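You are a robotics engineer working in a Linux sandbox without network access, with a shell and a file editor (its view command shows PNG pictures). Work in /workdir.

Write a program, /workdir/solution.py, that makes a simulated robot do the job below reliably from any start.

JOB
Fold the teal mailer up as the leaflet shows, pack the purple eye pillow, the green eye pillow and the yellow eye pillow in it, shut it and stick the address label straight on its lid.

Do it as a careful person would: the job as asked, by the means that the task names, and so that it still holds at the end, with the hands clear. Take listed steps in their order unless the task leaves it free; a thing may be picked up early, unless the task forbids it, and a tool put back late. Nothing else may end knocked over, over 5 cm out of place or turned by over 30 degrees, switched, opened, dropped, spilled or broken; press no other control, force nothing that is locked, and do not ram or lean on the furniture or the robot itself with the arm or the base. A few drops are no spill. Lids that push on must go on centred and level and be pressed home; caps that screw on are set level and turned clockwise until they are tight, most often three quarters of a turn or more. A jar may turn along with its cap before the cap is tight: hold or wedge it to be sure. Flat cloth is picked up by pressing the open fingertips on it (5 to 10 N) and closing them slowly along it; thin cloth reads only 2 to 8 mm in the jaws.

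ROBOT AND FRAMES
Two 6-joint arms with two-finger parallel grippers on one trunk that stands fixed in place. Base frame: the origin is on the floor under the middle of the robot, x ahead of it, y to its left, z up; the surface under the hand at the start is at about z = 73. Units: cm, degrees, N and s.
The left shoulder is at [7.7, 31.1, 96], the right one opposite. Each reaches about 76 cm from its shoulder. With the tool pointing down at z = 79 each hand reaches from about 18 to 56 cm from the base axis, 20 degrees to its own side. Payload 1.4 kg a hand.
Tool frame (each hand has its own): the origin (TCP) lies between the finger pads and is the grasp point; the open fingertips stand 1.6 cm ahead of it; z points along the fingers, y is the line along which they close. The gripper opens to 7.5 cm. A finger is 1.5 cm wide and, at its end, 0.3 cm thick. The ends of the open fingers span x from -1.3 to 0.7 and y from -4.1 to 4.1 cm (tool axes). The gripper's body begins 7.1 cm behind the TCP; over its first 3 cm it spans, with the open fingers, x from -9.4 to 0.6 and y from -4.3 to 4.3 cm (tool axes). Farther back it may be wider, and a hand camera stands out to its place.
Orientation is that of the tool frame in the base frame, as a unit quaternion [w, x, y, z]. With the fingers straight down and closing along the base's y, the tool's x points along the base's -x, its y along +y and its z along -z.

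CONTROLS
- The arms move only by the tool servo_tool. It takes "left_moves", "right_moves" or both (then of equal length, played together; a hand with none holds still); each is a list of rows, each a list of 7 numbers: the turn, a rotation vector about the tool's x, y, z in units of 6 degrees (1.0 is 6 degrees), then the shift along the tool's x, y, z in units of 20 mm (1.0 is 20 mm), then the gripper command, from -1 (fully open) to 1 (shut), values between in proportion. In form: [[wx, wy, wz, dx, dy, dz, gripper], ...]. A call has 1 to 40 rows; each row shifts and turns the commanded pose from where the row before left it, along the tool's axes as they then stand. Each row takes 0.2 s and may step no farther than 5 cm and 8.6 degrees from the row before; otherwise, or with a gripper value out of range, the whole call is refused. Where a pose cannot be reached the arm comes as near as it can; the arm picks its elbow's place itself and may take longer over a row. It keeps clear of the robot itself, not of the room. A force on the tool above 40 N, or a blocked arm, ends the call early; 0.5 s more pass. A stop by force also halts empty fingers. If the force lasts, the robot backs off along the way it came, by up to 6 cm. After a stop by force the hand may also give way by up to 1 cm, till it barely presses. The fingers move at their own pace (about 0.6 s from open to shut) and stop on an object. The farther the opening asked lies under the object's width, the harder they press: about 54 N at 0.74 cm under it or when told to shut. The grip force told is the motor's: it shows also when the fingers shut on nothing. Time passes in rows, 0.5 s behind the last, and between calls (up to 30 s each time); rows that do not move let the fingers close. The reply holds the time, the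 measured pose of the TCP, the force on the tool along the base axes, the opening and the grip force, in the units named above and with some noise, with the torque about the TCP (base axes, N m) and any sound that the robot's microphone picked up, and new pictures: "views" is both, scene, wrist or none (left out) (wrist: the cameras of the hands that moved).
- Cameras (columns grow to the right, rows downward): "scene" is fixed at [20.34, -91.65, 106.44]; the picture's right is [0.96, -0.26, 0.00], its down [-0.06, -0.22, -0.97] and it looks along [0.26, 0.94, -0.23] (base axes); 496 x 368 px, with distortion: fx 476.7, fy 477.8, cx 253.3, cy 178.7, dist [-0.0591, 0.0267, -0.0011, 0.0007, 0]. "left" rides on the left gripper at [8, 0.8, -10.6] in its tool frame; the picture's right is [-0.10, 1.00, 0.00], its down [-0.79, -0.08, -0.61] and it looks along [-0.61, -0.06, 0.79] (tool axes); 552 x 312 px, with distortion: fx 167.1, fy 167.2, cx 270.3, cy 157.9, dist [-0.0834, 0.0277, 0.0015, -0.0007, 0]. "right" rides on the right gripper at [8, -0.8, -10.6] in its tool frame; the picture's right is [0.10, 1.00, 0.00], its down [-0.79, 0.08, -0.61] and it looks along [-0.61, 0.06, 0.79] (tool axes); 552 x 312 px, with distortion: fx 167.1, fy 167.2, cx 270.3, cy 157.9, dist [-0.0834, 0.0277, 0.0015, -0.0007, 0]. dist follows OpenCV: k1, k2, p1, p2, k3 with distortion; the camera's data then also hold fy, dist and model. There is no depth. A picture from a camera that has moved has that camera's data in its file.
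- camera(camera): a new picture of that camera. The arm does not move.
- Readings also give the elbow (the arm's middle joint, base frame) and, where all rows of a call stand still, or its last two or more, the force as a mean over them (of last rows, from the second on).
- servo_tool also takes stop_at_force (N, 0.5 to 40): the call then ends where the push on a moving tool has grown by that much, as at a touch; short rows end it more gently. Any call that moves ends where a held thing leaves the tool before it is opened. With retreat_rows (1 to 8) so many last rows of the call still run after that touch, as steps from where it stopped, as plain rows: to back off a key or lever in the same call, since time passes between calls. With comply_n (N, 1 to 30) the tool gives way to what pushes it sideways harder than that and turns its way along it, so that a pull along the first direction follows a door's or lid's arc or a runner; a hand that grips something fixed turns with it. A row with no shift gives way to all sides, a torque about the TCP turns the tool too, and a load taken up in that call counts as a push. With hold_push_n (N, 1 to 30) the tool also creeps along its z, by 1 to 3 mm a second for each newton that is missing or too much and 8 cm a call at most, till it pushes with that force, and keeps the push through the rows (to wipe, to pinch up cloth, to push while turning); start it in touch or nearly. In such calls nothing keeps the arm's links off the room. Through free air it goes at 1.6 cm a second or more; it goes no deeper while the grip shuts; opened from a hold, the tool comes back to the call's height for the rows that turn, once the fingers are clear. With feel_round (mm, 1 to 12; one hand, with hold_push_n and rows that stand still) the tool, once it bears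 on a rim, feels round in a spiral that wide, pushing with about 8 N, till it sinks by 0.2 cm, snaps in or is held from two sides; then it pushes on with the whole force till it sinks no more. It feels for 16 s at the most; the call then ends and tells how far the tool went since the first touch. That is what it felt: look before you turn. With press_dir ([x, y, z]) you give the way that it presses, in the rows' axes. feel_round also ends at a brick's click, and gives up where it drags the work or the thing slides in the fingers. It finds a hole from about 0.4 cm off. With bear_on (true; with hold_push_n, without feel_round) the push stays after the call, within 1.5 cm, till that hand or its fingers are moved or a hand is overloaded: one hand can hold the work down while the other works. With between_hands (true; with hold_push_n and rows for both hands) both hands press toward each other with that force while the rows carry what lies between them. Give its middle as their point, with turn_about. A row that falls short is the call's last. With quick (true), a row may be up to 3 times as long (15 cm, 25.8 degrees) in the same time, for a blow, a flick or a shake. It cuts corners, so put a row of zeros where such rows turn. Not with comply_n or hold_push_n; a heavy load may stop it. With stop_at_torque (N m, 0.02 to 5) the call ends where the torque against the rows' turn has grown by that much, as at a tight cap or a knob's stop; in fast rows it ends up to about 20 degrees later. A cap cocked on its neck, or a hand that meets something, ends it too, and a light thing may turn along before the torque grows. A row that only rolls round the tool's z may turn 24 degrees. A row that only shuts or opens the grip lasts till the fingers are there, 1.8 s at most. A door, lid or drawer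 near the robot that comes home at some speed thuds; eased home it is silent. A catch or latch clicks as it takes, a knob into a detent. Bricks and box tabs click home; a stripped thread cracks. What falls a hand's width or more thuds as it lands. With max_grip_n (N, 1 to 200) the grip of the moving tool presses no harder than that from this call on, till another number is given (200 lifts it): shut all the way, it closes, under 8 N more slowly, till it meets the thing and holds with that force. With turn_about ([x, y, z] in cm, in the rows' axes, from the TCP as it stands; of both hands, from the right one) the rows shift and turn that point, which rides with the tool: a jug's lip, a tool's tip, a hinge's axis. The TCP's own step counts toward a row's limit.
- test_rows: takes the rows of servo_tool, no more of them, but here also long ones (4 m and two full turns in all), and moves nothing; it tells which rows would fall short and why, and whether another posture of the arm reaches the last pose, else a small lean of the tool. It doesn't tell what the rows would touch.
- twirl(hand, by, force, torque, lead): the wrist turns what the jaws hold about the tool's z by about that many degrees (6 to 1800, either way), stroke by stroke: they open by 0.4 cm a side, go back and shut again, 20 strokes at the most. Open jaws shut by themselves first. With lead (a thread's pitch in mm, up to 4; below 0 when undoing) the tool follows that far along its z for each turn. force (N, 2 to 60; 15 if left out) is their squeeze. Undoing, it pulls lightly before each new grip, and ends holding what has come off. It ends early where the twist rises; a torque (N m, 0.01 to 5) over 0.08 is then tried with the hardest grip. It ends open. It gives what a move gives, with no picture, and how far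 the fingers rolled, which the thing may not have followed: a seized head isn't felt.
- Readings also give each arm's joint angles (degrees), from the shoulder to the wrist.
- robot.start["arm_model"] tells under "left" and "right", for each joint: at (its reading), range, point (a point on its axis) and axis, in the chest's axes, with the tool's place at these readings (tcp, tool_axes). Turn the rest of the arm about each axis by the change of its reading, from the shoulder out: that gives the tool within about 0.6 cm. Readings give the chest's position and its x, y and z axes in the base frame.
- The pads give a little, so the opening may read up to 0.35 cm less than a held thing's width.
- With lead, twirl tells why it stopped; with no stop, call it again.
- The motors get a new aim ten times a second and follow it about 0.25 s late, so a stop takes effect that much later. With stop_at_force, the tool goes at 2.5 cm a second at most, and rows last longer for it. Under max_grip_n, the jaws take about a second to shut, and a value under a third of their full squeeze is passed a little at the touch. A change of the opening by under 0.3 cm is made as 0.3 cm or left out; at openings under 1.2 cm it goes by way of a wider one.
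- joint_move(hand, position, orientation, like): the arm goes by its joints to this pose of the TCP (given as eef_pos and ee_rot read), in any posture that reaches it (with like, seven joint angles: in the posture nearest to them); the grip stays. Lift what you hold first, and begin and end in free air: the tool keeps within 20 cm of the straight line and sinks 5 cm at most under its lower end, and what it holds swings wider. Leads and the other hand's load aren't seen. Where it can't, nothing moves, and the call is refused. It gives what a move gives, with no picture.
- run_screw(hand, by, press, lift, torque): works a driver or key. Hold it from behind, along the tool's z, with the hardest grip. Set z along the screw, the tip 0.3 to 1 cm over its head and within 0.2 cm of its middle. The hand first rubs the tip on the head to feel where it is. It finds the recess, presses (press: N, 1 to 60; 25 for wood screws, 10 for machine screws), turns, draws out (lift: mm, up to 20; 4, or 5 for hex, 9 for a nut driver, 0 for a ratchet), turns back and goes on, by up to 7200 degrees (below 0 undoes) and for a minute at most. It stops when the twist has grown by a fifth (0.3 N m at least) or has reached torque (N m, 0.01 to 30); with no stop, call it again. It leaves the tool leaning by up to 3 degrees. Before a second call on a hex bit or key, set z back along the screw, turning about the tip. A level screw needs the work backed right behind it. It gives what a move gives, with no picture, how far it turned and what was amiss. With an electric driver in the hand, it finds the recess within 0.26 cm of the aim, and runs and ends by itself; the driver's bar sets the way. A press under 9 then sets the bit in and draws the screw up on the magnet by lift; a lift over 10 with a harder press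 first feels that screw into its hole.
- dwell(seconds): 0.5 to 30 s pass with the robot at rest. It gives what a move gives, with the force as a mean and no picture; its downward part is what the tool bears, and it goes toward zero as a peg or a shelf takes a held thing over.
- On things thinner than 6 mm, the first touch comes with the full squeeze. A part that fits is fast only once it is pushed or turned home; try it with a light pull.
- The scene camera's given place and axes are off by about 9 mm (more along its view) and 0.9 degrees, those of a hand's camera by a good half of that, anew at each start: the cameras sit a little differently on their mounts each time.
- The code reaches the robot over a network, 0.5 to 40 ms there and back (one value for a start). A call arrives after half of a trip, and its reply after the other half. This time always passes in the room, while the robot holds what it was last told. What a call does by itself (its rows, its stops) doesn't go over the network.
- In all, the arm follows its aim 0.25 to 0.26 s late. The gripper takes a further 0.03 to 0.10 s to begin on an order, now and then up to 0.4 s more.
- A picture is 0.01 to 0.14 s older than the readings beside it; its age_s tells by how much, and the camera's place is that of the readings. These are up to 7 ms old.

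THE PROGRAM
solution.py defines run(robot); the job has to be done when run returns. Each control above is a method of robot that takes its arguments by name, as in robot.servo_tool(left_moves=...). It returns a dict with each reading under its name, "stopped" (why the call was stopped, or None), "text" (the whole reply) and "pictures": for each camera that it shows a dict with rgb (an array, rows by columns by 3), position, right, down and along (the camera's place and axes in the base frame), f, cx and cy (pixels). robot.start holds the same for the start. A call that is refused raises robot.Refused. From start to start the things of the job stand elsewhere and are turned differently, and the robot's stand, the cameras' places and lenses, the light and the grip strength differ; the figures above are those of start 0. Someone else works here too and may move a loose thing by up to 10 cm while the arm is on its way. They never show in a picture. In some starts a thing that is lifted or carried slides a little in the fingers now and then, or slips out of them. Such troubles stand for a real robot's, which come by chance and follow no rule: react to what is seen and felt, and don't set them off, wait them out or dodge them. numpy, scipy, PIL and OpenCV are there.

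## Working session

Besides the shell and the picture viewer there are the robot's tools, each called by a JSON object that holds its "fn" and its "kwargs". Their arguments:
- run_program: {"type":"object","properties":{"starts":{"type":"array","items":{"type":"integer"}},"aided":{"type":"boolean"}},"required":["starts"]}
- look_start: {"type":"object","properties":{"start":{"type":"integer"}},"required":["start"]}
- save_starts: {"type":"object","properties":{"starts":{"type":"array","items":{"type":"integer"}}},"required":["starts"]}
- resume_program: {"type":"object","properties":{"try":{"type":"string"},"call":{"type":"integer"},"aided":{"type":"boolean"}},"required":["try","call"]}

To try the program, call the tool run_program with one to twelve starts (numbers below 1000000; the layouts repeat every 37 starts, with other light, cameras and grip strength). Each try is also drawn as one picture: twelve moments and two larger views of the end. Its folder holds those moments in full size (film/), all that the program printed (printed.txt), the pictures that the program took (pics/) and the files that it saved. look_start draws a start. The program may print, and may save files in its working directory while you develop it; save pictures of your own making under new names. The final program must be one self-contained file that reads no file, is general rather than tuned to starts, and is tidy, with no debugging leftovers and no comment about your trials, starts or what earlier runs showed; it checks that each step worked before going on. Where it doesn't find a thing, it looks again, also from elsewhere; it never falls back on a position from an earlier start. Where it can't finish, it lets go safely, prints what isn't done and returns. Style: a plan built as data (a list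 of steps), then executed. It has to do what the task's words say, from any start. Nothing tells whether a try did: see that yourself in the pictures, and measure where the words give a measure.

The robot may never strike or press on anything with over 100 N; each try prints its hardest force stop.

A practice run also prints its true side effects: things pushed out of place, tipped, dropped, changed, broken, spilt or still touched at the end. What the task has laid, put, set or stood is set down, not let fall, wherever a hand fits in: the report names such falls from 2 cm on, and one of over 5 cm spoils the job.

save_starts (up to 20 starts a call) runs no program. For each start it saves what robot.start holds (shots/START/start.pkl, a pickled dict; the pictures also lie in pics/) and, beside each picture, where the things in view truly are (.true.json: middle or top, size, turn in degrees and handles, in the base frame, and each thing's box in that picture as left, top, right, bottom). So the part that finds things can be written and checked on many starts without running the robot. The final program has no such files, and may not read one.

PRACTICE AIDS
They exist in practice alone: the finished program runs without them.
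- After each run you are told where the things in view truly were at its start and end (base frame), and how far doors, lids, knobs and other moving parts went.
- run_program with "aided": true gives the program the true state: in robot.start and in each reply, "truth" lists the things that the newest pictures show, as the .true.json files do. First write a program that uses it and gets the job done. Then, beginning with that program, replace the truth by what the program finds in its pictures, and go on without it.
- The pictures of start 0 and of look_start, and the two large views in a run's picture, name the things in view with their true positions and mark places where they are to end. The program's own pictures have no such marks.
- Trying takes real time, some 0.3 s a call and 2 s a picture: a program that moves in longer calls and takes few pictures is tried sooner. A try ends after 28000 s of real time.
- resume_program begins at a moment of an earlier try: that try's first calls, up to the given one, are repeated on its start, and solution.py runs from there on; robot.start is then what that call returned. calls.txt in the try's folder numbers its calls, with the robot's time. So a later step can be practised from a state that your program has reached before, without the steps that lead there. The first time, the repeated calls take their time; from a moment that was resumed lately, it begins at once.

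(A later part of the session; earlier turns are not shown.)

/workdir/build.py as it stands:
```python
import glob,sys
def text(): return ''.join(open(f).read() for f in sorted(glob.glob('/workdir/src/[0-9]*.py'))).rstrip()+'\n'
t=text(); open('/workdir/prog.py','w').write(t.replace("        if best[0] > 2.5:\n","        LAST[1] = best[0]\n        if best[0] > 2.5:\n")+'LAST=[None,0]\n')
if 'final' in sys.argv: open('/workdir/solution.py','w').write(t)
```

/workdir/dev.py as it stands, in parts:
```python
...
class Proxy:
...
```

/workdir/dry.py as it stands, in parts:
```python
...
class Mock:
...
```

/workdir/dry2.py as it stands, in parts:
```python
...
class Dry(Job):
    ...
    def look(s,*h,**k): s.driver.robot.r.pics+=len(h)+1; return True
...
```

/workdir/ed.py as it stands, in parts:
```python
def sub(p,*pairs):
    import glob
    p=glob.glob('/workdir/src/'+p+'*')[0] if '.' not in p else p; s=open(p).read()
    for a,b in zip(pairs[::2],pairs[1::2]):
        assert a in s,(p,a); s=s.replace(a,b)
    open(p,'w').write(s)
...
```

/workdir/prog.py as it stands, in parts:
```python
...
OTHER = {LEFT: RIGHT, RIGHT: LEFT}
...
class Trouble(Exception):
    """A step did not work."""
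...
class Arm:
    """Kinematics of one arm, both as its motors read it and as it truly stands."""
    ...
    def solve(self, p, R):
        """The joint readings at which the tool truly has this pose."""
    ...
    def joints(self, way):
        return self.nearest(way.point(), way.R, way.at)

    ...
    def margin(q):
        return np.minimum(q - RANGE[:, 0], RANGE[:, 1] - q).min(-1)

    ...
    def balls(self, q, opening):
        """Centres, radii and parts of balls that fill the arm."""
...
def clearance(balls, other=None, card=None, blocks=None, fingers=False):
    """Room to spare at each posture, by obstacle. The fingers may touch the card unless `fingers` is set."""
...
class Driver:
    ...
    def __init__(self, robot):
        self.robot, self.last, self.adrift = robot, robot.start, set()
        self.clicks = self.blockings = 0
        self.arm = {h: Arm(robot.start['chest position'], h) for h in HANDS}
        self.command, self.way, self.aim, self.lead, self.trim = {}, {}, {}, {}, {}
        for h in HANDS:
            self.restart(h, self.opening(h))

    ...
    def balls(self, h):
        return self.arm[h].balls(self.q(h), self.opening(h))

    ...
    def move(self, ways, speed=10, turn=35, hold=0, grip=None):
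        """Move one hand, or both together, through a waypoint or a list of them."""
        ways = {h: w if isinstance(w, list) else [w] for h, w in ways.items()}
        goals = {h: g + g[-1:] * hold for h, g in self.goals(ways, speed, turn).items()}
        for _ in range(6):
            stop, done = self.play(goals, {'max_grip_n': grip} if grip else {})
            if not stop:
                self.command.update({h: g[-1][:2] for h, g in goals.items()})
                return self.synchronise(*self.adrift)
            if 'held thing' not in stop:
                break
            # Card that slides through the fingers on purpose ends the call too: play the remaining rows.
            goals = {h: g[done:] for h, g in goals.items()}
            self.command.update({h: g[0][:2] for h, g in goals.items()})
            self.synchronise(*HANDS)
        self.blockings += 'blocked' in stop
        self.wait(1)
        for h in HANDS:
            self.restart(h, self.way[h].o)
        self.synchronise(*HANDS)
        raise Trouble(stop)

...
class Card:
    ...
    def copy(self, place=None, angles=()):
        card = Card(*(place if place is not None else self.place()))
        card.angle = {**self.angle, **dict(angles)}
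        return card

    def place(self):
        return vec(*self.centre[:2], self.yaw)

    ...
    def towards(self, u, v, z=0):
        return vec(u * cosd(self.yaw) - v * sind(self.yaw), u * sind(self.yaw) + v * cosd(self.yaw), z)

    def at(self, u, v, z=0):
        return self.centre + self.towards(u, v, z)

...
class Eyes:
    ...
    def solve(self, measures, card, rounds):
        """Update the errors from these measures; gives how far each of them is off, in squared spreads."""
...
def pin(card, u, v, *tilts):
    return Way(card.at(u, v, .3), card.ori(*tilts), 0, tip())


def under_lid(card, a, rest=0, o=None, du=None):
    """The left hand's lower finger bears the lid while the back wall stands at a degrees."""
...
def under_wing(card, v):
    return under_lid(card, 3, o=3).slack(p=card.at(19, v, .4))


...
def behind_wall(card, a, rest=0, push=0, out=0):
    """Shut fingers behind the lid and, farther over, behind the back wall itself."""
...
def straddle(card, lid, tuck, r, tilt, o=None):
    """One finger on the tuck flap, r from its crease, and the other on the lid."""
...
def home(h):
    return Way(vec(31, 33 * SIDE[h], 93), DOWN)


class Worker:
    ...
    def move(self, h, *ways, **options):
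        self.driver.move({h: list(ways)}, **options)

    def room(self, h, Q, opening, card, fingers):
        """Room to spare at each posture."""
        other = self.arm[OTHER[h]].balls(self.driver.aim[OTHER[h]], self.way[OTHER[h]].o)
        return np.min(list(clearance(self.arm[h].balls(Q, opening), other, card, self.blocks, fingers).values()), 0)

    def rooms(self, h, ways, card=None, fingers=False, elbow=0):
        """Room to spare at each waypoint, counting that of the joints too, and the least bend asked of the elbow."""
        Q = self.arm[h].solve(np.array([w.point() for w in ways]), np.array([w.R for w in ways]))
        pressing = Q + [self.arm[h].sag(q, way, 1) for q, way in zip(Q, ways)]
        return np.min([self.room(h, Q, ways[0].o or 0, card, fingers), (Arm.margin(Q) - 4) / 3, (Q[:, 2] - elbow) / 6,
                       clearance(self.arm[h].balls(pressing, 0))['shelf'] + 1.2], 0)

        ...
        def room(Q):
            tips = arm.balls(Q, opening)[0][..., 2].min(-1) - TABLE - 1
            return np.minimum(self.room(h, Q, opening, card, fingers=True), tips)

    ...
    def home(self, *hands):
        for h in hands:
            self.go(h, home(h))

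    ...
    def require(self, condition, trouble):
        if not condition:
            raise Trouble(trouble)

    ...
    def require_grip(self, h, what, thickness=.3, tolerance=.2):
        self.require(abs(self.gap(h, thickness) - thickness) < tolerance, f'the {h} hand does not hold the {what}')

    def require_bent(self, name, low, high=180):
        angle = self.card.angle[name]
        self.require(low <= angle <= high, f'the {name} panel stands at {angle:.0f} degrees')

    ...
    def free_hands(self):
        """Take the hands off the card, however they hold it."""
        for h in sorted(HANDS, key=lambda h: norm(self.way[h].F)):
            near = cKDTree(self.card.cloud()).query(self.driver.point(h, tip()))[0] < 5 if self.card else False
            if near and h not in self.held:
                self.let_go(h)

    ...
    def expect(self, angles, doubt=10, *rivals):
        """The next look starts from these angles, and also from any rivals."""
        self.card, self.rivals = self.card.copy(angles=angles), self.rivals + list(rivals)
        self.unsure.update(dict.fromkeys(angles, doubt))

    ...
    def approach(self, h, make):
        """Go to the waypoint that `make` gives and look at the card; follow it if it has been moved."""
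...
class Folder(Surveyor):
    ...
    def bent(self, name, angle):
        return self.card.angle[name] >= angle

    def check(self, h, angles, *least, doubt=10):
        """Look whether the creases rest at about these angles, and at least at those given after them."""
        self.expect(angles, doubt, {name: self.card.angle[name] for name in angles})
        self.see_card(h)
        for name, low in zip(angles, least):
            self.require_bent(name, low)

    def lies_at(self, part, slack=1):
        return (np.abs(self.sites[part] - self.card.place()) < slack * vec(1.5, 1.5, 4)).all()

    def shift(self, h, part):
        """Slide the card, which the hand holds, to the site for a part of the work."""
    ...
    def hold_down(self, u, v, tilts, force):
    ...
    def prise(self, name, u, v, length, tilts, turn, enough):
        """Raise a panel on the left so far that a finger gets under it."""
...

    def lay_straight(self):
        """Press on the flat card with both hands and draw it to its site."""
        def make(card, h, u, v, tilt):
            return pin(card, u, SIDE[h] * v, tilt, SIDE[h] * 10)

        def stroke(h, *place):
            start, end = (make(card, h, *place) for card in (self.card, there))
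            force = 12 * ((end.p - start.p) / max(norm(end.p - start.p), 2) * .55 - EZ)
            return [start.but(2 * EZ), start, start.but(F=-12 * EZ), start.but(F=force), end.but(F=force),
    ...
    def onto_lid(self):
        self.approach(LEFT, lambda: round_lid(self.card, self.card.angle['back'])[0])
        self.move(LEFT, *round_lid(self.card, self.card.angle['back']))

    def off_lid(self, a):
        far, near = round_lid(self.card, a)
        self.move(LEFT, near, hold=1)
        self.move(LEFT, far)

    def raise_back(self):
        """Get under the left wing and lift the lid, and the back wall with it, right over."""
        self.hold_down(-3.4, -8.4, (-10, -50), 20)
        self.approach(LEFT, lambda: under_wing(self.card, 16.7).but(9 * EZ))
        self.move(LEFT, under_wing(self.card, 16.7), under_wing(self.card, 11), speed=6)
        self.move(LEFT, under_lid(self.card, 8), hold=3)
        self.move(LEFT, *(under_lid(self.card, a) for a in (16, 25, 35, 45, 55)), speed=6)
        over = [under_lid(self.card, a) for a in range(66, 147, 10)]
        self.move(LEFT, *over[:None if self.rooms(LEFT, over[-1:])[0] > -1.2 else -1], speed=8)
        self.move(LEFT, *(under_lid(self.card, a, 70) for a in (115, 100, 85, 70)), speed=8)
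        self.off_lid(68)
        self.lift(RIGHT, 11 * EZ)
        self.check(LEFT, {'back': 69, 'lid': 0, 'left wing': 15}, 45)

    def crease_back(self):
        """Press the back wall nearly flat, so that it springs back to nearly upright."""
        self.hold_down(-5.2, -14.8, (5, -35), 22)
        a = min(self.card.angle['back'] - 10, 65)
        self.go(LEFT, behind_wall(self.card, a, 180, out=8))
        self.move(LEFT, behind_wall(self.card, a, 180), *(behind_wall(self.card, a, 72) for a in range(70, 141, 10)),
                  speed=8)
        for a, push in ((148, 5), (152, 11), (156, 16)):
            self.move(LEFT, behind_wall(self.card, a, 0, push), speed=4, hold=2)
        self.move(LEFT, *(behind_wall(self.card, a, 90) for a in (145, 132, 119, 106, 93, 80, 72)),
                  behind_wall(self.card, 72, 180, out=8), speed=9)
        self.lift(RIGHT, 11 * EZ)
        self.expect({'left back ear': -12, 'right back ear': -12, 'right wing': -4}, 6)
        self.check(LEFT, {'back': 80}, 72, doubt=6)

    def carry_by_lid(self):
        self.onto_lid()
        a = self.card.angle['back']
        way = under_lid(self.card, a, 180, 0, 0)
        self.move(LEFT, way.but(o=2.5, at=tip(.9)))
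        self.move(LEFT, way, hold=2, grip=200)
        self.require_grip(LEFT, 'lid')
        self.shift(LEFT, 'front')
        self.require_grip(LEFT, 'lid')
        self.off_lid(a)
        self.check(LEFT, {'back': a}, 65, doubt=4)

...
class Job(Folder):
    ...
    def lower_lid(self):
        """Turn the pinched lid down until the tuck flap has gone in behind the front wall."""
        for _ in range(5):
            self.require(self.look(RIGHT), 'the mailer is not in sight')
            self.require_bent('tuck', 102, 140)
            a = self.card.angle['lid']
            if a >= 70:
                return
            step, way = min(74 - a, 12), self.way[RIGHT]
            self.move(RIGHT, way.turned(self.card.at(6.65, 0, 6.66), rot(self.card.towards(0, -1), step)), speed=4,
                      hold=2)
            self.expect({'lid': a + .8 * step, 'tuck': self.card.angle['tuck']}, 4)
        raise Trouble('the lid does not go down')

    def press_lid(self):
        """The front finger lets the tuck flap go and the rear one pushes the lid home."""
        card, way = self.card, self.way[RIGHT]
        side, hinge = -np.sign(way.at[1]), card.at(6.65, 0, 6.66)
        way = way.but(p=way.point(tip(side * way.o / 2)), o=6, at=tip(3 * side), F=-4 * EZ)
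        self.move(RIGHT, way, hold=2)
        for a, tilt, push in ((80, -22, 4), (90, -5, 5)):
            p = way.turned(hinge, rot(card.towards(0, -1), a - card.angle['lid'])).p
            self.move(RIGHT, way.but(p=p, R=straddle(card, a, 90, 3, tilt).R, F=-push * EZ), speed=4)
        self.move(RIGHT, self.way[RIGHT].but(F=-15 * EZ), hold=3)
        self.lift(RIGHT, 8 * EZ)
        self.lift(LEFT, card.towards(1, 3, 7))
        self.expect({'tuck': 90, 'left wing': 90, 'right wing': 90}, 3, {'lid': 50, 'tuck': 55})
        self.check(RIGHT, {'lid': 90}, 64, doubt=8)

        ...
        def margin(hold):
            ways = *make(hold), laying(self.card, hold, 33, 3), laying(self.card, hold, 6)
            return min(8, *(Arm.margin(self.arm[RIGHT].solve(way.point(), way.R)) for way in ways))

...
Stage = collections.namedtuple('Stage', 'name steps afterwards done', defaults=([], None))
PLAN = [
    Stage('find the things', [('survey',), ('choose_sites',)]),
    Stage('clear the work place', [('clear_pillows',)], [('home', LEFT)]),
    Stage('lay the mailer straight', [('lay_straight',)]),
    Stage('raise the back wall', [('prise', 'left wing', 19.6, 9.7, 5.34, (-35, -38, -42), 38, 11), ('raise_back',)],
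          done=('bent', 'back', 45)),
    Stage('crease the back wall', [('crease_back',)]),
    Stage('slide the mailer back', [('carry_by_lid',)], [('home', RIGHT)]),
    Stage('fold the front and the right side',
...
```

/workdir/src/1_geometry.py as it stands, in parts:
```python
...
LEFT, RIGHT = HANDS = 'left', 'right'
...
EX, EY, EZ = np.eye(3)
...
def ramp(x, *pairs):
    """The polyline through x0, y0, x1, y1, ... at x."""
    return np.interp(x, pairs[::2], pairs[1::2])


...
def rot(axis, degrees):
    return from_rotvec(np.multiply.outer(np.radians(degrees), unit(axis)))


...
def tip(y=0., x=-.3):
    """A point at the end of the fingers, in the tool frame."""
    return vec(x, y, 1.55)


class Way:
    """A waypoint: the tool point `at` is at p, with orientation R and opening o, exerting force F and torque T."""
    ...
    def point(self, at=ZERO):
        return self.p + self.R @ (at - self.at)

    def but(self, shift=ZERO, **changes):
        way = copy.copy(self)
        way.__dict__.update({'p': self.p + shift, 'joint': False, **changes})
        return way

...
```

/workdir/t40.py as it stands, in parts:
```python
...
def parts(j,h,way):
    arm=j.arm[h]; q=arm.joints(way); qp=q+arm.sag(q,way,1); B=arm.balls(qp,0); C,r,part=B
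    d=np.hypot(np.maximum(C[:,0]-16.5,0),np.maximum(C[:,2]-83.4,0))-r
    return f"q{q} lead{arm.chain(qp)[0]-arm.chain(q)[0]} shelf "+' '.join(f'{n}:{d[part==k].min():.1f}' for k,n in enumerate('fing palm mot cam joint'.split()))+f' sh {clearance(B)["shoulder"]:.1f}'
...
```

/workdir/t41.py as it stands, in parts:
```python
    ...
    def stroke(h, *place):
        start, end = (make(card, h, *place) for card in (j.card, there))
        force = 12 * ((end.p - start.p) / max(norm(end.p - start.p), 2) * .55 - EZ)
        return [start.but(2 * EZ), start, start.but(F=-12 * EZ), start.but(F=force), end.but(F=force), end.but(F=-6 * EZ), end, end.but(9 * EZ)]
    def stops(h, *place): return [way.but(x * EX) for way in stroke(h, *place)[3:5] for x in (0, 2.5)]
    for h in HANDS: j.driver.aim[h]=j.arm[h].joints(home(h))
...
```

```bash
cd /workdir && cat ed.py && cat > e60.py <<'E'
from ed import sub
sub('2_arms',"self.clicks = self.blockings = 0","self.clicks = self.blockings = self.shortfalls = 0",
"        self.blockings += 'blocked' in stop\n","        self.blockings += 'blocked' in stop\n        self.shortfalls += 'out of reach' in stop\n")
sub('7b_moves',"""                       clearance(self.arm[h].balls(pressing, 0))['shelf'] + 1.2], 0)""",
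"""                       clearance(self.arm[h].balls(pressing, 0))['shelf'] + .6 * (1 - self.driver.shortfalls)], 0)""",
"query(self.driver.point(h, tip()))[0] < 5 if","query(self.driver.point(h, tip()))[0] < 8 if")
sub('8b_fold',"for way in stroke(h, *place)[3:5] for x in (0, 2.5)]","for way in stroke(h, *place)[2:5] for x in (0, 2.5)]",
'''    def raise_back(self):
        """Get under the left wing and lift the lid, and the back wall with it, right over."""
        self.hold_down(-3.4, -8.4, (-10, -50), 20)
        self.approach(LEFT, lambda: under_wing(self.card, 16.7).but(9 * EZ))
        self.move(LEFT, under_wing(self.card, 16.7), under_wing(self.card, 11), speed=6)
        self.move(LEFT, under_lid(self.card, 8), hold=3)
        self.move(LEFT, *(under_lid(self.card, a) for a in (16, 25, 35, 45, 55)), speed=6)
        over = [under_lid(self.card, a) for a in range(66, 147, 10)]
        self.move(LEFT, *over[:None if self.rooms(LEFT, over[-1:])[0] > -1.2 else -1], speed=8)
''','''    def get_under_lid(self):
        """The right hand pins the base. The left one gets under the lid, by way of its wing if it lies flat."""
        flat = not self.bent('back', 12)
        if flat:
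            self.prise('left wing', 19.6, 9.7, 5.34, (-35, -38, -42), 38, 11)
        self.hold_down(-3.4, -8.4, (-10, -50), 20)
        if not flat:
            return self.onto_lid()
        self.approach(LEFT, lambda: under_wing(self.card, 16.7).but(9 * EZ))
        self.move(LEFT, under_wing(self.card, 16.7), under_wing(self.card, 11), speed=6)
        self.move(LEFT, under_lid(self.card, 8), hold=3)

    def raise_back(self):
        """Lift the lid, and the back wall with it, as far over as there is room."""
        start = min(self.card.angle['back'], 50)
        self.expect({'back': 50, 'lid': 0}, 15, {'back': start})
        self.move(LEFT, *(under_lid(self.card, a) for a in (16, 25, 35, 45, 55) if a > start), speed=6)
        over = [under_lid(self.card, a) for a in range(66, 147, 10)]
        self.move(LEFT, *over[:len(over) - (self.rooms(LEFT, over[-2:]) < -.3).sum()], speed=8)
''',
"self.check(LEFT, {'back': 69, 'lid': 0, 'left wing': 15}, 45)","self.check(LEFT, {'back': 69, 'lid': 0, 'left wing': 15}, 41)",
"a = min(self.card.angle['back'] - 10, 65)","a = np.clip(self.card.angle['back'] - 10, 35, 65)",
'''    def carry_by_lid(self):
        self.onto_lid()
''','''    def carry_by_lid(self, part, slack):
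        """Slide the card to a site by its raised lid."""
        if self.lies_at(part, slack):
            return
        self.onto_lid()
''',
'''        self.move(LEFT, way, hold=2, grip=200)
        self.require_grip(LEFT, 'lid')
        self.shift(LEFT, 'front')''','''        self.move(LEFT, way, hold=4, grip=200)
        self.require_grip(LEFT, 'lid', .4, .3)
        self.shift(LEFT, part)''',
'''        self.require_grip(LEFT, 'lid')
        self.off_lid(a)
        self.check(LEFT, {'back': a}, 65, doubt=4)''','''        self.require_grip(LEFT, 'lid', .4, .3)
        self.off_lid(a)
        self.check(LEFT, {'back': a}, a - 15, doubt=4)''')
sub('8c_finish','''        """Turn the pinched lid down until the tuck flap has gone in behind the front wall."""
        for _ in range(5):
            self.require(self.look(RIGHT), 'the mailer is not in sight')
            self.require_bent('tuck', 102, 140)
            a = self.card.angle['lid']
            if a >= 70:
                return
''','''        """Turn the pinched lid down until the tuck flap has gone in, or the front finger rests on the front wall."""
        a = 0
        for _ in range(5):
            self.require(self.look(RIGHT), 'the mailer is not in sight')
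            before, a = a, self.card.angle['lid']
            self.require_bent('tuck', ramp(a, 62, 102, 72, 96), 140)
            if a >= 70 or 63 <= a < before + 2.5:
                return
''',
'''        """The front finger lets the tuck flap go and the rear one pushes the lid home."""
        card, way = self.card, self.way[RIGHT]
        side, hinge = -np.sign(way.at[1]), card.at(6.65, 0, 6.66)
        way = way.but(p=way.point(tip(side * way.o / 2)), o=6, at=tip(3 * side), F=-4 * EZ)
        self.move(RIGHT, way, hold=2)
        for a, tilt, push in ((80, -22, 4), (90, -5, 5)):
            p = way.turned(hinge, rot(card.towards(0, -1), a - card.angle['lid'])).p
            self.move(RIGHT, way.but(p=p, R=straddle(card, a, 90, 3, tilt).R, F=-push * EZ), speed=4)
''','''        """The front finger swings off the tuck flap, over the front wall, and the rear one pushes the lid home."""
        def pushing(a, tilt, o, push):
            turned = way.turned(card.at(6.65, 0, 6.66), rot(card.towards(0, -1), a - start))
            R = straddle(card, a, 90, 3, tilt).R
            return Way(turned.point(tip(side * way.o / 2)), R, o, tip(side * o / 2), -push * EZ)

        card, way, start = self.card, self.way[RIGHT], self.card.angle['lid']
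        side = -np.sign(way.at[1])
        self.move(RIGHT, pushing(start, -38, 4.6, 4), pushing(start, -28, 6, 4), hold=2)
        for stage in ((80, -22, 6, 4), (90, -5, 6, 5)):
            self.move(RIGHT, pushing(*stage), speed=4)
''')
sub('9_plan','''    Stage('raise the back wall', [('prise', 'left wing', 19.6, 9.7, 5.34, (-35, -38, -42), 38, 11), ('raise_back',)],
          done=('bent', 'back', 45)),
    Stage('crease the back wall', [('crease_back',)]),
    Stage('slide the mailer back', [('carry_by_lid',)], [('home', RIGHT)]),''','''    Stage('raise the back wall', [('get_under_lid',), ('raise_back',)], done=('bent', 'back', 41)),
    Stage('crease the back wall', [('carry_by_lid', 'flat', 2.5), ('crease_back',)]),
    Stage('slide the mailer back', [('carry_by_lid', 'front', 1)], [('home', RIGHT)]),''')
E
PYTHONPATH=. python3 e60.py && python3 build.py && sed -n '/^class Way/,/^class Block/p' src/1_geometry.py; cat dry2.py; cat dry.py | head -80
```

```text
def sub(p,*pairs):
    import glob
    p=glob.glob('/workdir/src/'+p+'*')[0] if '.' not in p else p; s=open(p).read()
    for a,b in zip(pairs[::2],pairs[1::2]):
        assert a in s,(p,a); s=s.replace(a,b)
    open(p,'w').write(s)
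def between(p,a,b,new):
    import glob
    p=glob.glob('/workdir/src/'+p+'*')[0] if '.' not in p else p; s=open(p).read(); i=s.index(a); j=s.index(b,i+1) if b else len(s); open(p,'w').write(s[:i]+new+s[j:])
class Way:
    """A waypoint: the tool point `at` is at p, with orientation R and opening o, exerting force F and torque T."""

    def __init__(self, p, R, o=None, at=ZERO, F=ZERO, T=ZERO, joint=False):
        self.p, self.R, self.o, self.at, self.F, self.T, self.joint = p, R, o, at, F, T, joint

    def point(self, at=ZERO):
        return self.p + self.R @ (at - self.at)

    def but(self, shift=ZERO, **changes):
        way = copy.copy(self)
        way.__dict__.update({'p': self.p + shift, 'joint': False, **changes})
        return way

    def slack(self, shift=ZERO, **changes):
        return self.but(shift, **{'F': ZERO, 'T': ZERO, **changes})

    def turned(self, about, R):
        return self.but(p=about + R @ (self.p - about), R=R @ self.R)


class Block:
"""Kinematic dry run over layouts."""
import dev; from dev import *; from dry import Mock; from world import world
class Dry(Job):
    extra=False; tag=''
    def survey(s):
        s.blocks={'things': Block((45, 0, TABLE + 3), 0, (60, 140, 10), 0)}; s.home(*HANDS); s.card,s.blocks=world(s.driver.robot.r.n); s.bad={}; s.edge=s.blocks['foam'].centre[0]-15
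        leg=s.driver.leg; s.driver.q=lambda h:s.driver.aim[h]
        def watch(h,end,q_end,rows):
            q0=s.driver.aim[h]; out=leg(h,end,q_end,rows); arm=s.arm[h]; Q=np.array([arm.inverse(p,R) for p,R,o in out]); g=OTHER[h]
            room=clearance(arm.balls(Q if end.joint else q_end[None],end.o),s.arm[g].balls(s.driver.aim[g],s.way[g].o),None,{n:b for n,b in s.blocks.items() if n not in COLOURS or 'pack' not in s.tag and 'clear' not in s.tag})
            room={k:v.min()+{'table':1.1,'arm':1,'shelf':.5,'label':1}.get(k,.7) for k,v in room.items()}; room['turn']=2-arm.miss(q_end,end)[1]
            room.update({'card-'+n:b.distance(s.card.cloud()).min() for n,b in s.blocks.items()})
            for k,v in room.items():
                if v<0: key=(s.tag,h[0],k); s.bad[key]=min(s.bad.get(key,0),round(v,1))
            return out
        s.driver.leg=watch
    def look(s,*h,**k): s.driver.robot.r.pics+=len(h)+1; return True
    def gap(s,h,e): return e
    def choose_sites(s): super().choose_sites(); s.acts.append(' '.join('%d,%d,%d'%tuple(s.sites[k]) for k in ('flat','front',RIGHT,LEFT)))
    def lower_lid(s): s.card.angle["lid"]=56; w=s.way[RIGHT]; s.move(RIGHT,w.turned(s.card.at(6.65,0,6.66),rot(s.card.towards(0,-1),26))); s.card.angle["lid"]=74
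    def locked(s,h): s.lk=not getattr(s,"lk",True); return s.lk or sys._getframe(1).f_code.co_name=="lock_side"
    def see_pillow(s,c): return True
    def see_label(s): return True
    def choose(s,h,make,*c,**k):
        r=super().choose(h,make,*c,**k)
        if c[-1][-1]==-135: s.acts.append(str(r))
        return r
    def see_hold(s): super().see_hold(); return True
    def views(s,*c): return []
    def spot_label(s,*a): return None
    def check_label(s): s.watch(on_lid(s.card,0),s.card.axes())
    def transfer(s,c,spots,st):
        p=s.blocks[c]; ok=super().transfer(c,spots,st)
        if ok and st>20: s.acts.append(f'{p.centre[:2].round().astype(int)}>{s.blocks[c].centre[:2].round().astype(int)}{s.blocks[c].yaw}')
        return ok
    def drag(s,c): s.acts.append('drag%s'%s.blocks[c].centre[:2].round().astype(int)); super().drag(c)
    def route(s,h,*a):
        v=super().route(h,*a)
        if prog.LAST[1]>.5 and hasattr(s,'bad'): s.bad[s.tag,h[0],'route']=-round(prog.LAST[1],1)
        return v
prog.find_label=lambda *a,**k:None
def dry(n):
    m=Mock(n); s=Dry(Proxy(m)); s.acts=[]; t=time.time()
    try:
        for name,steps,after,_ in PLAN:
            for step,*args in steps+after: s.tag=' '.join([step]+[a[0] for a in args if isinstance(a,str)]); getattr(s,step)(*args)
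    except Trouble as e: print('  TROUBLE',s.tag,e)
    return f'{n} {m.t:.0f}s {m.calls}c {m.pics}p {time.time()-t:.0f}cpu '+' '.join(s.acts)+' | '+'; '.join(f'{" ".join(k)} {v}' for k,v in s.bad.items())
if __name__=='__main__':
    os.makedirs('/tmp/mock',exist_ok=True); os.chdir('/tmp/mock')
    for n in sys.argv[1:]: print(dry(int(n)),flush=True)
import pickle,json,sys,os,runpy
from prog import *
class Mock:
    class Refused(Exception): pass
    def __init__(s,n):
        s.n=n; s.start=pickle.load(open(f'/workdir/shots/{n}/start.pkl','rb'))
        s.c={h:(np.array(s.start[h+'_eef_pos']),Rotation.from_quat(np.roll(s.start[h+'_ee_rot'],-1)).as_matrix()) for h in HANDS}; s.o={h:s.start[h+'_opening'] for h in HANDS}; s.t=0; s.calls=0; s.pics=0
    def reply(s):
        r=dict(stopped=None,text='',clock=round(s.t,1),pictures=s.start['pictures'])
        for h,(p,R) in s.c.items(): r.update({h+'_eef_pos':list(p),h+'_ee_rot':list(np.roll(Rotation.from_matrix(R).as_quat(),1)),h+'_ft_force':[0,0,0],h+'_opening':s.o[h],h+'_grip_force':0})
        return r
    def camera(s,camera): s.pics+=1; return s.reply()
    def dwell(s,seconds): s.t+=seconds; return s.reply()
    def servo_tool(s,left_moves=None,right_moves=None,**k):
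        s.calls+=1
        for h,m in(('left',left_moves),('right',right_moves)):
            for w in np.array(m or []):
                p,R=s.c[h]; assert norm(w[3:6])*2<=5 and norm(w[:3])*6<=8.6
                s.c[h]=(p+R@w[3:6]*2,R@from_rotvec(np.radians(w[:3]*6)));s.o[h]=(1-w[6])*3.75
        s.t+=.5+.2*len(left_moves or right_moves); return s.reply()
if __name__=='__main__':
    os.makedirs('/tmp/mock',exist_ok=True); os.chdir('/tmp/mock')
    runpy.run_path('/workdir/solution.py')['run'](Mock(int(sys.argv[1])))
```

```bash
cd /workdir && cat > t42.py <<'E'
from dry2 import *
class D(Dry):
    def raise_back(s):
        s.acts.append('over'+str(s.rooms(LEFT,[under_lid(s.card,a) for a in (136,146)])))
        super().raise_back()
    def choose(s,h,make,*c,**k):
        r=Job.choose(s,h,make,*c,**k)
        if s.tag in('lay_straight',): s.acts.append(f'{h[0]}{r[0]}{r[1]:.1f}')
        elif h==RIGHT: s.acts.append(f'pin{[w is r[0][0] for w in c[0]].index(True)}:{r[1]:.1f}')
        return r
os.chdir('/tmp/mock')
for n in map(int,sys.argv[1:]):
    m=Mock(n); s=D(Proxy(m)); s.acts=[]
    try:
        for name,steps,after,_ in PLAN[:6]:
            for step,*args in steps+after: s.tag=step; getattr(s,step)(*args)
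    except Trouble as e: print('  TROUBLE',s.tag,e)
    print(n,' '.join(a for a in s.acts if '>' not in a and 'drag' not in a).replace(', ',','),'|','; '.join(f'{" ".join(k)} {v}' for k,v in s.bad.items() if 'clear' not in k[0]),flush=True)
E
(python3 t42.py 8 16 17 0 1 2 3 4 5 6 7 9 10 11 12 13 14 15 > /tmp/a.txt &  python3 t42.py 20 22 18 19 21 23 24 25 26 27 28 29 30 31 32 33 34 35 36 > /tmp/b.txt; wait); cat /tmp/a.txt /tmp/b.txt
```

```text
8 32,0,8 41,2,0 39,12,0 41,0,0 l[0,14,0]0.2 r[0,8,0]0.2 pin1:0.2 pin1:0.2 pin1:0.2 over[ 0.9 -0.1] pin0:0.2 pin0:0.2 pin0:0.2 | 
16 31,-8,8 41,-6,0 39,-2,0 41,-6,0 l[0,14,12]0.2 r[0,8,12]0.2 pin2:0.2 pin2:0.2 pin2:0.2 over[ 0.9 -1.5] pin0:0.2 pin0:0.2 pin0:0.2 | 
17 31,-8,8 41,-6,0 42,0,-16 41,-6,-8 l[0,14,12]0.2 r[0,8,0]0.2 pin1:-0.3 pin1:-0.3 pin1:-0.3 over[ 0.9 -1.5] pin4:0.2 pin4:0.2 pin4:0.2 | 
0 34,-6,8 41,-6,0 39,0,0 41,-6,0 l[0,14,0]0.2 r[0,14,-15]0.2 pin0:0.2 pin0:0.2 pin0:0.2 over[1.6 0.9] pin0:0.2 pin0:0.2 pin0:0.2 | home l card-leaflet -0.2; lay_straight l card-leaflet -0.2; lay_straight r card-leaflet -0.2
1 37,0,0 41,0,0 39,6,0 39,6,0 l[0,14,-15]0.2 r[0,14,-15]0.2 pin1:0.2 pin1:0.2 pin1:0.2 over[1.6 1.2] pin0:0.2 pin0:0.2 pin0:0.2 | 
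2 37,-2,0 41,-2,0 41,0,0 41,0,0 l[0,14,0]0.2 r[0,14,-15]0.2 pin0:0.2 pin0:0.2 pin0:0.2 over[1.6 1.2] pin0:0.2 pin0:0.2 pin0:0.2 | 
3 35,-4,0 41,-6,0 41,-4,-8 41,-4,-8 l[0,14,-15]0.2 r[0,14,0]0.2 pin1:0.2 pin1:0.2 pin1:0.2 over[1.6 1.2] pin0:0.2 pin0:0.2 pin0:0.2 | 
4 37,0,0 41,0,0 41,2,0 41,2,0 l[0,8,-15]0.2 r[0,8,-15]0.2 pin1:0.2 pin1:0.2 pin1:0.2 over[1.6 1.2] pin0:0.2 pin0:0.2 pin0:0.2 | 
5 35,0,0 41,0,0 41,2,0 41,2,0 l[0,14,0]0.2 r[0,8,-15]0.2 pin2:0.2 pin2:0.2 pin2:0.2 over[1.6 1.2] pin0:0.2 pin0:0.2 pin0:0.2 | 
6 37,-2,0 41,-2,0 41,2,0 41,-2,0 l[0,14,-15]0.2 r[0,14,-15]0.2 pin0:0.2 pin0:0.2 pin0:0.2 over[1.6 1.2] pin0:0.2 pin0:0.2 pin0:0.2 | 
7 35,0,0 41,0,0 39,4,0 39,4,0 l[0,14,0]0.2 r[0,14,-15]0.2 pin2:0.2 pin2:0.2 pin2:0.2 over[1.6 1.2] pin0:0.2 pin0:0.2 pin0:0.2 | 
9 37,-2,0 41,-2,0 41,-2,0 41,-2,0 l[0,8,-15]0.2 r[0,14,-15]0.2 pin0:0.2 pin0:0.2 pin0:0.2 over[1.6 1.2] pin0:0.2 pin0:0.2 pin0:0.2 | 
10 37,0,0 41,0,0 41,10,0 41,0,0 l[0,14,-15]0.2 r[0,14,-15]0.2 pin1:0.2 pin1:0.2 pin1:0.2 over[1.6 1.2] pin0:0.2 pin0:0.2 pin0:0.2 | 
11 35,0,0 41,0,0 41,8,0 41,0,0 l[0,14,12]0.2 r[0,14,0]0.2 pin2:0.2 pin2:0.2 pin2:0.2 over[1.6 1.2] pin0:0.2 pin0:0.2 pin0:0.2 | 
12 34,-6,8 41,-12,0 41,-8,0 41,-12,0 l[0,14,0]0.2 r[0,14,-15]0.2 pin0:0.2 pin0:0.2 pin0:0.2 over[1.6 0.9] pin0:0.2 pin0:0.2 pin0:0.2 | 
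13 35,-4,0 41,-6,0 39,0,0 41,-6,0 l[0,14,0]0.2 r[0,14,-15]0.2 pin1:0.2 pin1:0.2 pin1:0.2 over[1.6 1.2] pin0:0.2 pin0:0.2 pin0:0.2 | home l card-leaflet -0.2; lay_straight l card-leaflet -0.2; lay_straight r card-leaflet -0.2
14 37,-2,0 41,-2,0 41,-2,0 41,-2,0 l[0,8,-15]0.2 r[0,14,-15]0.2 pin0:0.2 pin0:0.2 pin0:0.2 over[1.6 1.2] pin0:0.2 pin0:0.2 pin0:0.2 | 
15 37,0,0 41,0,0 41,8,0 41,0,0 l[0,14,-15]0.2 r[0,14,-15]0.2 pin1:0.2 pin1:0.2 pin1:0.2 over[1.6 1.2] pin0:0.2 pin0:0.2 pin0:0.2 | home l card-leaflet -0.2; lay_straight l card-leaflet -0.2; lay_straight r card-leaflet -0.2
20 31,2,8 39,4,0 39,12,-8 41,0,0 l[0,14,12]0.2 r[0,8,12]0.2 pin3:0.2 pin3:0.2 pin3:0.2 over[-0.5 -1.1] pin0:0.2 pin0:0.2 pin0:0.2 | 
22 32,-8,8 41,-6,0 39,-2,0 41,-6,0 l[9,8,-15]0.2 r[0,14,-15]0.2 pin0:0.2 pin0:0.2 pin0:0.2 over[ 1.6 -0.3] pin0:0.2 pin0:0.2 pin0:0.2 | 
18 37,0,0 41,0,0 39,8,0 41,0,0 l[0,14,0]0.2 r[0,8,-15]0.2 pin1:0.2 pin1:0.2 pin1:0.2 over[1.6 1.2] pin0:0.2 pin0:0.2 pin0:0.2 | home l card-leaflet -0.2; lay_straight l card-leaflet -0.2; lay_straight r card-leaflet -0.2
19 37,-2,0 41,-2,0 41,-2,0 41,-2,0 l[0,14,-15]0.2 r[0,14,-15]0.2 pin0:0.2 pin0:0.2 pin0:0.2 over[1.6 1.2] pin0:0.2 pin0:0.2 pin0:0.2 | 
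21 37,0,0 41,0,0 41,8,0 41,0,0 l[0,14,-15]0.2 r[0,14,-15]0.2 pin1:0.2 pin1:0.2 pin1:0.2 over[1.6 1.2] pin0:0.2 pin0:0.2 pin0:0.2 | 
23 37,-4,8 41,-12,0 39,-8,0 41,-12,0 l[9,14,-30]0.2 r[0,14,-15]0.2 pin0:0.2 pin0:0.2 pin0:0.2 over[1.6 1.2] pin0:0.2 pin0:0.2 pin0:0.2 | get_under_lid l yellow -0.1
24 37,-2,0 41,-2,0 41,-2,0 41,-2,0 l[0,14,-15]0.2 r[0,14,-15]0.2 pin0:0.2 pin0:0.2 pin0:0.2 over[1.6 1.2] pin0:0.2 pin0:0.2 pin0:0.2 | 
25 35,-4,0 41,-6,0 39,0,0 41,-6,0 l[0,14,12]0.2 r[0,8,-15]0.2 pin1:0.2 pin1:0.2 pin1:0.2 over[1.6 1.2] pin0:0.2 pin0:0.2 pin0:0.2 | 
26 34,-6,8 41,-12,0 39,-8,0 41,-12,0 l[0,14,0]0.2 r[0,14,-15]0.2 pin0:0.2 pin0:0.2 pin0:0.2 over[1.6 0.9] pin0:0.2 pin0:0.2 pin0:0.2 | get_under_lid l yellow 0
27 37,0,0 41,0,0 41,4,0 41,4,0 l[0,14,0]0.2 r[0,14,0]0.2 pin1:0.2 pin1:0.2 pin1:0.2 over[1.6 1.2] pin0:0.2 pin0:0.2 pin0:0.2 | 
28 35,-4,0 41,-6,0 41,-6,0 41,-6,0 l[4,14,-15]0.2 r[0,14,-15]0.2 pin1:0.2 pin1:0.2 pin1:0.2 over[1.6 1.2] pin0:0.2 pin0:0.2 pin0:0.2 | 
29 32,-8,8 41,-6,0 39,0,0 41,-6,0 l[0,14,12]0.2 r[0,14,0]0.2 pin0:0.2 pin0:0.2 pin0:0.2 over[ 1.6 -0.3] pin0:0.2 pin0:0.2 pin0:0.2 | 
30 35,0,0 41,0,0 39,4,-8 39,4,-8 pin0:0.2 pin0:0.2 pin0:0.2 over[1.6 1.2] pin0:0.2 pin0:0.2 pin0:0.2 | 
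31 37,-2,0 41,-2,0 39,-2,0 39,-2,0 l[0,8,-15]0.2 r[0,14,-15]0.2 pin0:0.2 pin0:0.2 pin0:0.2 over[1.6 1.2] pin0:0.2 pin0:0.2 pin0:0.2 | 
32 35,0,0 41,0,0 41,6,-8 41,6,-8 l[0,14,12]0.2 r[0,14,-15]0.2 pin2:0.2 pin2:0.2 pin2:0.2 over[1.6 1.2] pin0:0.2 pin0:0.2 pin0:0.2 | 
33 37,0,0 41,0,0 39,6,0 39,6,0 l[0,8,-15]0.2 r[0,14,-15]0.2 pin1:0.2 pin1:0.2 pin1:0.2 over[1.6 1.2] pin0:0.2 pin0:0.2 pin0:0.2 | 
34 35,-4,0 41,-6,0 39,-4,0 39,-4,0 l[0,14,0]0.2 r[0,8,-15]0.2 pin1:0.2 pin1:0.2 pin1:0.2 over[1.6 1.2] pin0:0.2 pin0:0.2 pin0:0.2 | 
35 37,0,0 41,0,0 41,0,0 41,0,0 l[0,8,-15]0.2 r[0,8,-15]0.2 pin1:0.2 pin1:0.2 pin1:0.2 over[1.6 1.2] pin0:0.2 pin0:0.2 pin0:0.2 | 
36 37,-2,0 41,-2,0 41,4,0 41,-2,0 l[0,14,-15]0.2 r[0,14,12]0.2 pin0:0.2 pin0:0.2 pin0:0.2 over[1.6 1.2] pin0:0.2 pin0:0.2 pin0:0.2 | 
```

```bash
cd /workdir && cat > t43.py <<'E'
from dry2 import *
from t40 import parts
class D(Dry):
    def comp(s,h,w):
        arm=s.arm[h]; q=arm.solve(w.point(),w.R); o=s.arm[OTHER[h]].balls(s.driver.aim[OTHER[h]],0)
        return {k:round(float(v),1) for k,v in clearance(arm.balls(q,w.o or 0),o,None,s.blocks).items() if v<1},round(float(Arm.margin(q)),1),parts(s,h,w)
    def raise_back(s):
        for a in (136,146): print('  over',a,*s.comp(LEFT,under_lid(s.card,a)))
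        for t,r in itertools.product((-10,0),(0,5,10,15,20,25)): print('  pin',t,r,*s.comp(RIGHT,pin(s.card,-3.4,-8.4,t,-50,r).but(F=-20*EZ)))
        raise Trouble('')
os.chdir('/tmp/mock')
for n in map(int,sys.argv[1:]):
    m=Mock(n); s=D(Proxy(m)); s.acts=[]; print(n)
    try:
        for name,steps,after,_ in PLAN[:6]:
            for step,*args in steps+after: s.tag=step; getattr(s,step)(*args)
    except Trouble as e: pass
E
python3 t43.py 17 20 | cut -c1-190
```

```text
17
  over 136 {} 6.7 q[ 41.5  34.1 162.9 -81.3  58.3 -45.2] lead[-1.8  0.6 -1.6] shelf fing:4.6 palm:2.1 mot:4.1 cam:7.0 joint:5.2 sh 5.6
  over 146 {'shelf': -0.8} -0.5 q[ 44.3  39.1 163.6 -85.5  60.7 -54.1] lead[-1.7  0.8 -1.8] shelf fing:2.6 palm:-0.1 mot:2.3 cam:6.3 joint:4.1 sh 4.9
  pin -10 0 {'shelf': -0.8, 'label': 0.5} 35.1 q[ -1.8  37.8 139.9  -1.6  39.4  -3.2] lead[-0.5 -3.6 -4.4] shelf fing:10.3 palm:9.7 mot:11.7 cam:0.6 joint:12.3 sh 2.2
  pin -10 5 {'shelf': 0.1, 'label': -0.3} 37.3 q[ -1.   39.2 135.2   6.9  39.3 -10. ] lead[ 0.1 -3.7 -4.6] shelf fing:11.1 palm:10.5 mot:13.2 cam:2.0 joint:13.9 sh 3.5
  pin -10 10 {'label': -0.7} 37.6 q[ -0.2  40.9 130.5  14.8  39.6 -16.5] lead[ 0.7 -3.6 -4.7] shelf fing:12.0 palm:11.3 mot:14.4 cam:3.6 joint:15.5 sh 5.0
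  pin -10 15 {'label': -0.7} 38.2 q[  0.8  42.8 125.9  22.3  40.2 -22.6] lead[ 1.2 -3.6 -4.9] shelf fing:12.7 palm:12.1 mot:15.5 cam:5.2 joint:17.1 sh 6.6
  pin -10 20 {'label': -0.4, 'feeder': 0.7} 39.1 q[  2.   44.8 121.4  29.3  41.1 -28.5] lead[ 1.8 -3.4 -5. ] shelf fing:13.3 palm:12.9 mot:16.6 cam:6.9 joint:18.6 sh 8.2
  pin -10 25 {'label': 0.3, 'feeder': 0.7} 40.2 q[  3.2  46.8 117.   35.7  42.2 -33.9] lead[ 2.3 -3.2 -5.3] shelf fing:13.9 palm:13.7 mot:17.6 cam:8.5 joint:20.0 sh 9.9
  pin 0 0 {'label': -1.2} 38.7 q[ -0.   42.8 127.4  19.3  40.7 -12.4] lead[ 1.  -3.6 -4.9] shelf fing:12.4 palm:12.2 mot:15.2 cam:4.0 joint:16.5 sh 5.1
  pin 0 5 {'label': -0.9, 'feeder': 0.5} 39.5 q[  1.1  44.7 122.9  26.3  41.5 -18.2] lead[ 1.5 -3.5 -5.1] shelf fing:13.0 palm:13.0 mot:16.3 cam:5.6 joint:18.0 sh 6.7
  pin 0 10 {'label': -0.3, 'feeder': 0.3} 40.5 q[  2.3  46.6 118.4  32.8  42.5 -23.7] lead[ 2.1 -3.3 -5.3] shelf fing:13.6 palm:13.8 mot:17.4 cam:7.1 joint:19.4 sh 8.2
  pin 0 15 {'label': 0.6, 'feeder': 0.5} 41.7 q[  3.6  48.6 114.1  38.9  43.7 -28.8] lead[ 2.6 -3.1 -5.5] shelf fing:14.2 palm:14.5 mot:18.4 cam:8.7 joint:20.8 sh 9.8
  pin 0 20 {} 43.2 q[  4.9  50.6 110.   44.5  45.2 -33.5] lead[ 3.1 -2.9 -5.7] shelf fing:14.7 palm:15.2 mot:19.2 cam:10.2 joint:22.0 sh 11.4
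  pin 0 25 {} 38.3 q[  6.3  52.5 106.   49.7  46.8 -38. ] lead[ 3.5 -2.6 -6. ] shelf fing:15.2 palm:15.9 mot:20.0 cam:11.8 joint:23.1 sh 13.0
20
  over 136 {} 2.4 q[ 15.6  28.7 172.5 -72.4  36.1 -64. ] lead[-1.8  0.2 -1.1] shelf fing:4.8 palm:2.3 mot:4.2 cam:6.9 joint:6.7 sh 2.2
  over 146 {'shelf': -0.8} 0.6 q[ 14.1  43.1 172.5 -85.5  31.2 -74.9] lead[-1.5  0.2 -1.1] shelf fing:3.0 palm:0.2 mot:2.6 cam:6.7 joint:4.4 sh 1.6
  pin -10 0 {'shelf': -0.8} 32.3 q[ 19.7  39.  142.7 -28.7  45.3  27.7] lead[-2.6 -4.4 -5.1] shelf fing:8.4 palm:8.1 mot:9.9 cam:-1.5 joint:9.0 sh 4.1
  pin -10 5 {'shelf': 0.1} 36.7 q[ 19.5  39.5 138.3 -20.   43.1  20.9] lead[-2.  -4.3 -5.1] shelf fing:9.3 palm:9.0 mot:11.4 cam:-0.2 joint:10.6 sh 3.9
  pin -10 10 {} 39.4 q[ 19.5  40.4 133.7 -11.1  41.4  13.8] lead[-1.4 -4.2 -5.2] shelf fing:10.0 palm:9.8 mot:12.6 cam:1.3 joint:12.2 sh 4.3
  pin -10 15 {} 38.2 q[ 19.7  41.7 128.8  -2.1  40.2   6.7] lead[-0.8 -4.1 -5.2] shelf fing:10.7 palm:10.6 mot:13.8 cam:2.9 joint:13.9 sh 5.1
  pin -10 20 {'label': 0.4} 37.5 q[ 20.   43.4 123.7   6.8  39.5  -0.4] lead[-0.2 -4.  -5.3] shelf fing:11.3 palm:11.4 mot:14.9 cam:4.5 joint:15.5 sh 6.3
  pin -10 25 {'label': 0.0} 37.3 q[ 20.5  45.4 118.5  15.5  39.3  -7.5] lead[ 0.3 -3.8 -5.5] shelf fing:11.9 palm:12.2 mot:16.0 cam:6.3 joint:17.1 sh 7.8
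  pin 0 0 {} 39.3 q[ 19.1  41.8 130.5  -5.2  41.3  17. ] lead[-1.  -4.1 -5.3] shelf fing:10.5 palm:10.7 mot:13.4 cam:1.9 joint:13.3 sh 4.8
  pin 0 5 {'label': 0.3} 38.4 q[ 19.4  43.3 125.5   3.6  40.4  10. ] lead[-0.4 -4.  -5.4] shelf fing:11.1 palm:11.5 mot:14.6 cam:3.4 joint:14.9 sh 5.6
  pin 0 10 {'label': -0.3} 38.0 q[ 19.9  45.2 120.3  12.2  40.    3. ] lead[ 0.1 -3.8 -5.5] shelf fing:11.7 palm:12.3 mot:15.8 cam:5.0 joint:16.6 sh 6.7
  pin 0 15 {'label': -0.4} 38.1 q[ 20.5  47.3 115.   20.6  40.1  -3.8] lead[ 0.7 -3.7 -5.7] shelf fing:12.2 palm:13.0 mot:16.8 cam:6.6 joint:18.1 sh 8.1
  pin 0 20 {'label': -0.2} 38.5 q[ 21.3  49.6 109.7  28.7  40.5 -10.4] lead[ 1.2 -3.4 -5.8] shelf fing:12.8 palm:13.8 mot:17.8 cam:8.3 joint:19.6 sh 9.7
  pin 0 25 {'label': 0.4} 39.2 q[ 22.1  52.  104.3  36.3  41.2 -16.6] lead[ 1.7 -3.1 -6. ] shelf fing:13.4 palm:14.5 mot:18.7 cam:10.0 joint:20.9 sh 11.3
```

```bash
cd /workdir && cat > t44.py <<'E'
from dry2 import *
os.chdir('/tmp/mock')
for n in map(int,sys.argv[1:]):
    m=Mock(n); s=Dry(Proxy(m)); s.acts=[]
    for name,steps,after,_ in PLAN[:3]:
        for step,*args in steps+after: s.tag=step; getattr(s,step)(*args)
    s.home(*HANDS); out=[]
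    for a in (30,35,40,45,50,59):
        w=[behind_wall(s.card,a,180,out=o) for o in (8,0)]; Q=np.array([s.arm[LEFT].joints(x) for x in w])
        c=clearance(s.arm[LEFT].balls(Q,0),None,None,s.blocks); k=min(c,key=lambda k:c[k].min()); out.append(f'{a}:{k[:4]}{c[k].min():.1f}')
    print(n,s.sites['flat'],*out,'leaflet room',s.blocks['leaflet'].room,flush=True)
E
(python3 t44.py 8 16 17 0 > /tmp/a.txt & python3 t44.py 20 22 18 1 > /tmp/b.txt; wait); cat /tmp/a.txt /tmp/b.txt
```

```text
8 [32.5  0.   8. ] 30:tabl-0.6 35:tabl0.1 40:tabl0.8 45:tabl1.5 50:tabl2.1 59:tabl3.1 leaflet room 0
16 [31. -8.  8.] 30:tabl-0.6 35:tabl0.1 40:tabl0.8 45:tabl1.5 50:gree2.1 59:tabl3.1 leaflet room 0
17 [31. -8.  8.] 30:tabl-0.6 35:tabl0.1 40:tabl0.8 45:tabl1.5 50:yell2.1 59:tabl3.1 leaflet room 0
0 [34. -6.  8.] 30:tabl-0.6 35:tabl0.1 40:tabl0.8 45:tabl1.5 50:gree2.1 59:gree3.0 leaflet room 0
20 [31.  2.  8.] 30:tabl-0.6 35:tabl0.1 40:tabl0.8 45:tabl1.5 50:tabl2.1 59:tabl3.1 leaflet room 0
22 [32.5 -8.   8. ] 30:tabl-0.6 35:tabl0.1 40:tabl0.8 45:tabl1.5 50:gree2.1 59:gree3.0 leaflet room 0
18 [37.  0.  0.] 30:tabl-0.6 35:tabl0.1 40:tabl0.8 45:tabl1.5 50:tabl2.1 59:tabl3.1 leaflet room 0
1 [37.  0.  0.] 30:tabl-0.6 35:tabl0.1 40:tabl0.8 45:gree1.4 50:gree1.9 59:gree3.0 leaflet room 0
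```

```bash
cd /workdir && cat > e61.py <<'E'
from ed import sub
sub('7a_poses',"r, behind = ramp(a, 80, 10, 90, 9.5,","r, behind = ramp(a, 20, 17, 50, 10, 80, 10, 90, 9.5,")
sub('8b_fold',"(self.rooms(LEFT, over[-2:]) < -.3).sum()]","(self.rooms(LEFT, over[-2:]) < (-1.2, -.3)).sum()]",
"'left wing': 15}, 41)","'left wing': 15}, 32)","a = np.clip(self.card.angle['back'] - 10, 35, 65)","a = min(self.card.angle['back'] - 10, 65)")
sub('9_plan',"('bent', 'back', 41)","('bent', 'back', 32)")
E
PYTHONPATH=. python3 e61.py && python3 build.py && sed -i 's/(30,35,40,45,50,59)/(22,26,30,35,40,50)/' t44.py && cat > t45.py <<'E'
from dry2 import *
os.chdir('/tmp/mock')
for n,back,shift in ((8,20,(0,0,0)),(17,34,(-2,2,12)),(8,54,(-2.5,5,14))):
    m=Mock(n); s=Dry(Proxy(m)); s.acts=[]
    for name,steps,after,_ in PLAN[:3]:
        for step,*args in steps+after: s.tag=step; getattr(s,step)(*args)
    s.home(*HANDS); s.card=s.card.copy(s.card.place()+shift,{'back':back}); s.bad={}; t=m.t
    try:
      for name,steps,after,_ in PLAN[3 if back<32 else 4:6]:
        for step,*args in steps+after: s.tag=step; getattr(s,step)(*args); print('  ',step,round(m.t-t),s.card.place(),round(s.card.angle['back']))
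    except Trouble as e: print('TROUBLE',s.tag,e)
    print(n,s.bad)
E
(python3 t44.py 17 0 1 18 > /tmp/a.txt; python3 dry2.py 18 >> /tmp/a.txt) & python3 t45.py; wait; cat /tmp/a.txt
```

```text
   get_under_lid 10 [32.5  0.   8. ] 20
   raise_back 26 [32.5  0.   8. ] 69
   carry_by_lid 26 [32.5  0.   8. ] 69
   crease_back 53 [32.5  0.   8. ] 80
   carry_by_lid 68 [41.  2.  0.] 80
   home 70 [41.  2.  0.] 80
8 {}
   carry_by_lid 12 [31. -8.  8.] 34
   crease_back 40 [31. -8.  8.] 80
   carry_by_lid 55 [41. -6.  0.] 80
   home 56 [41. -6.  0.] 80
17 {}
   carry_by_lid 15 [32.5  0.   8. ] 54
   crease_back 43 [32.5  0.   8. ] 80
   carry_by_lid 58 [41.  2.  0.] 80
   home 59 [41.  2.  0.] 80
8 {}
17 [31. -8.  8.] 22:purp0.1 26:purp1.1 30:yell1.4 35:yell1.8 40:yell2.1 50:yell2.1 leaflet room 0
0 [34. -6.  8.] 22:tabl0.5 26:tabl1.2 30:tabl1.7 35:tabl2.1 40:gree2.1 50:gree2.1 leaflet room 0
1 [37.  0.  0.] 22:tabl-1.2 26:tabl0.1 30:tabl1.2 35:tabl2.2 40:tabl2.3 50:gree1.9 leaflet room 0
18 [37.  0.  0.] 22:tabl-1.2 26:tabl0.1 30:tabl1.3 35:tabl2.2 40:tabl2.3 50:tabl2.1 leaflet room 0
18 674s 325c 95p 14cpu 37,0,0 41,0,0 39,8,0 41,0,0 [32 33]>[35 43]90 [44 34]>[44 43]90 [63 30]>[52 41]90 ([0, 0], np.float64(0.2)) ([-8, 0], np.float64(0.2)) | clear_pillows l card-leaflet -0.2; home l l card-leaflet -0.2; lay_straight l card-leaflet -0.2; lay_straight r card-leaflet -0.2; fold_wing l l turn -1.0; take_label r label -1.9
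```

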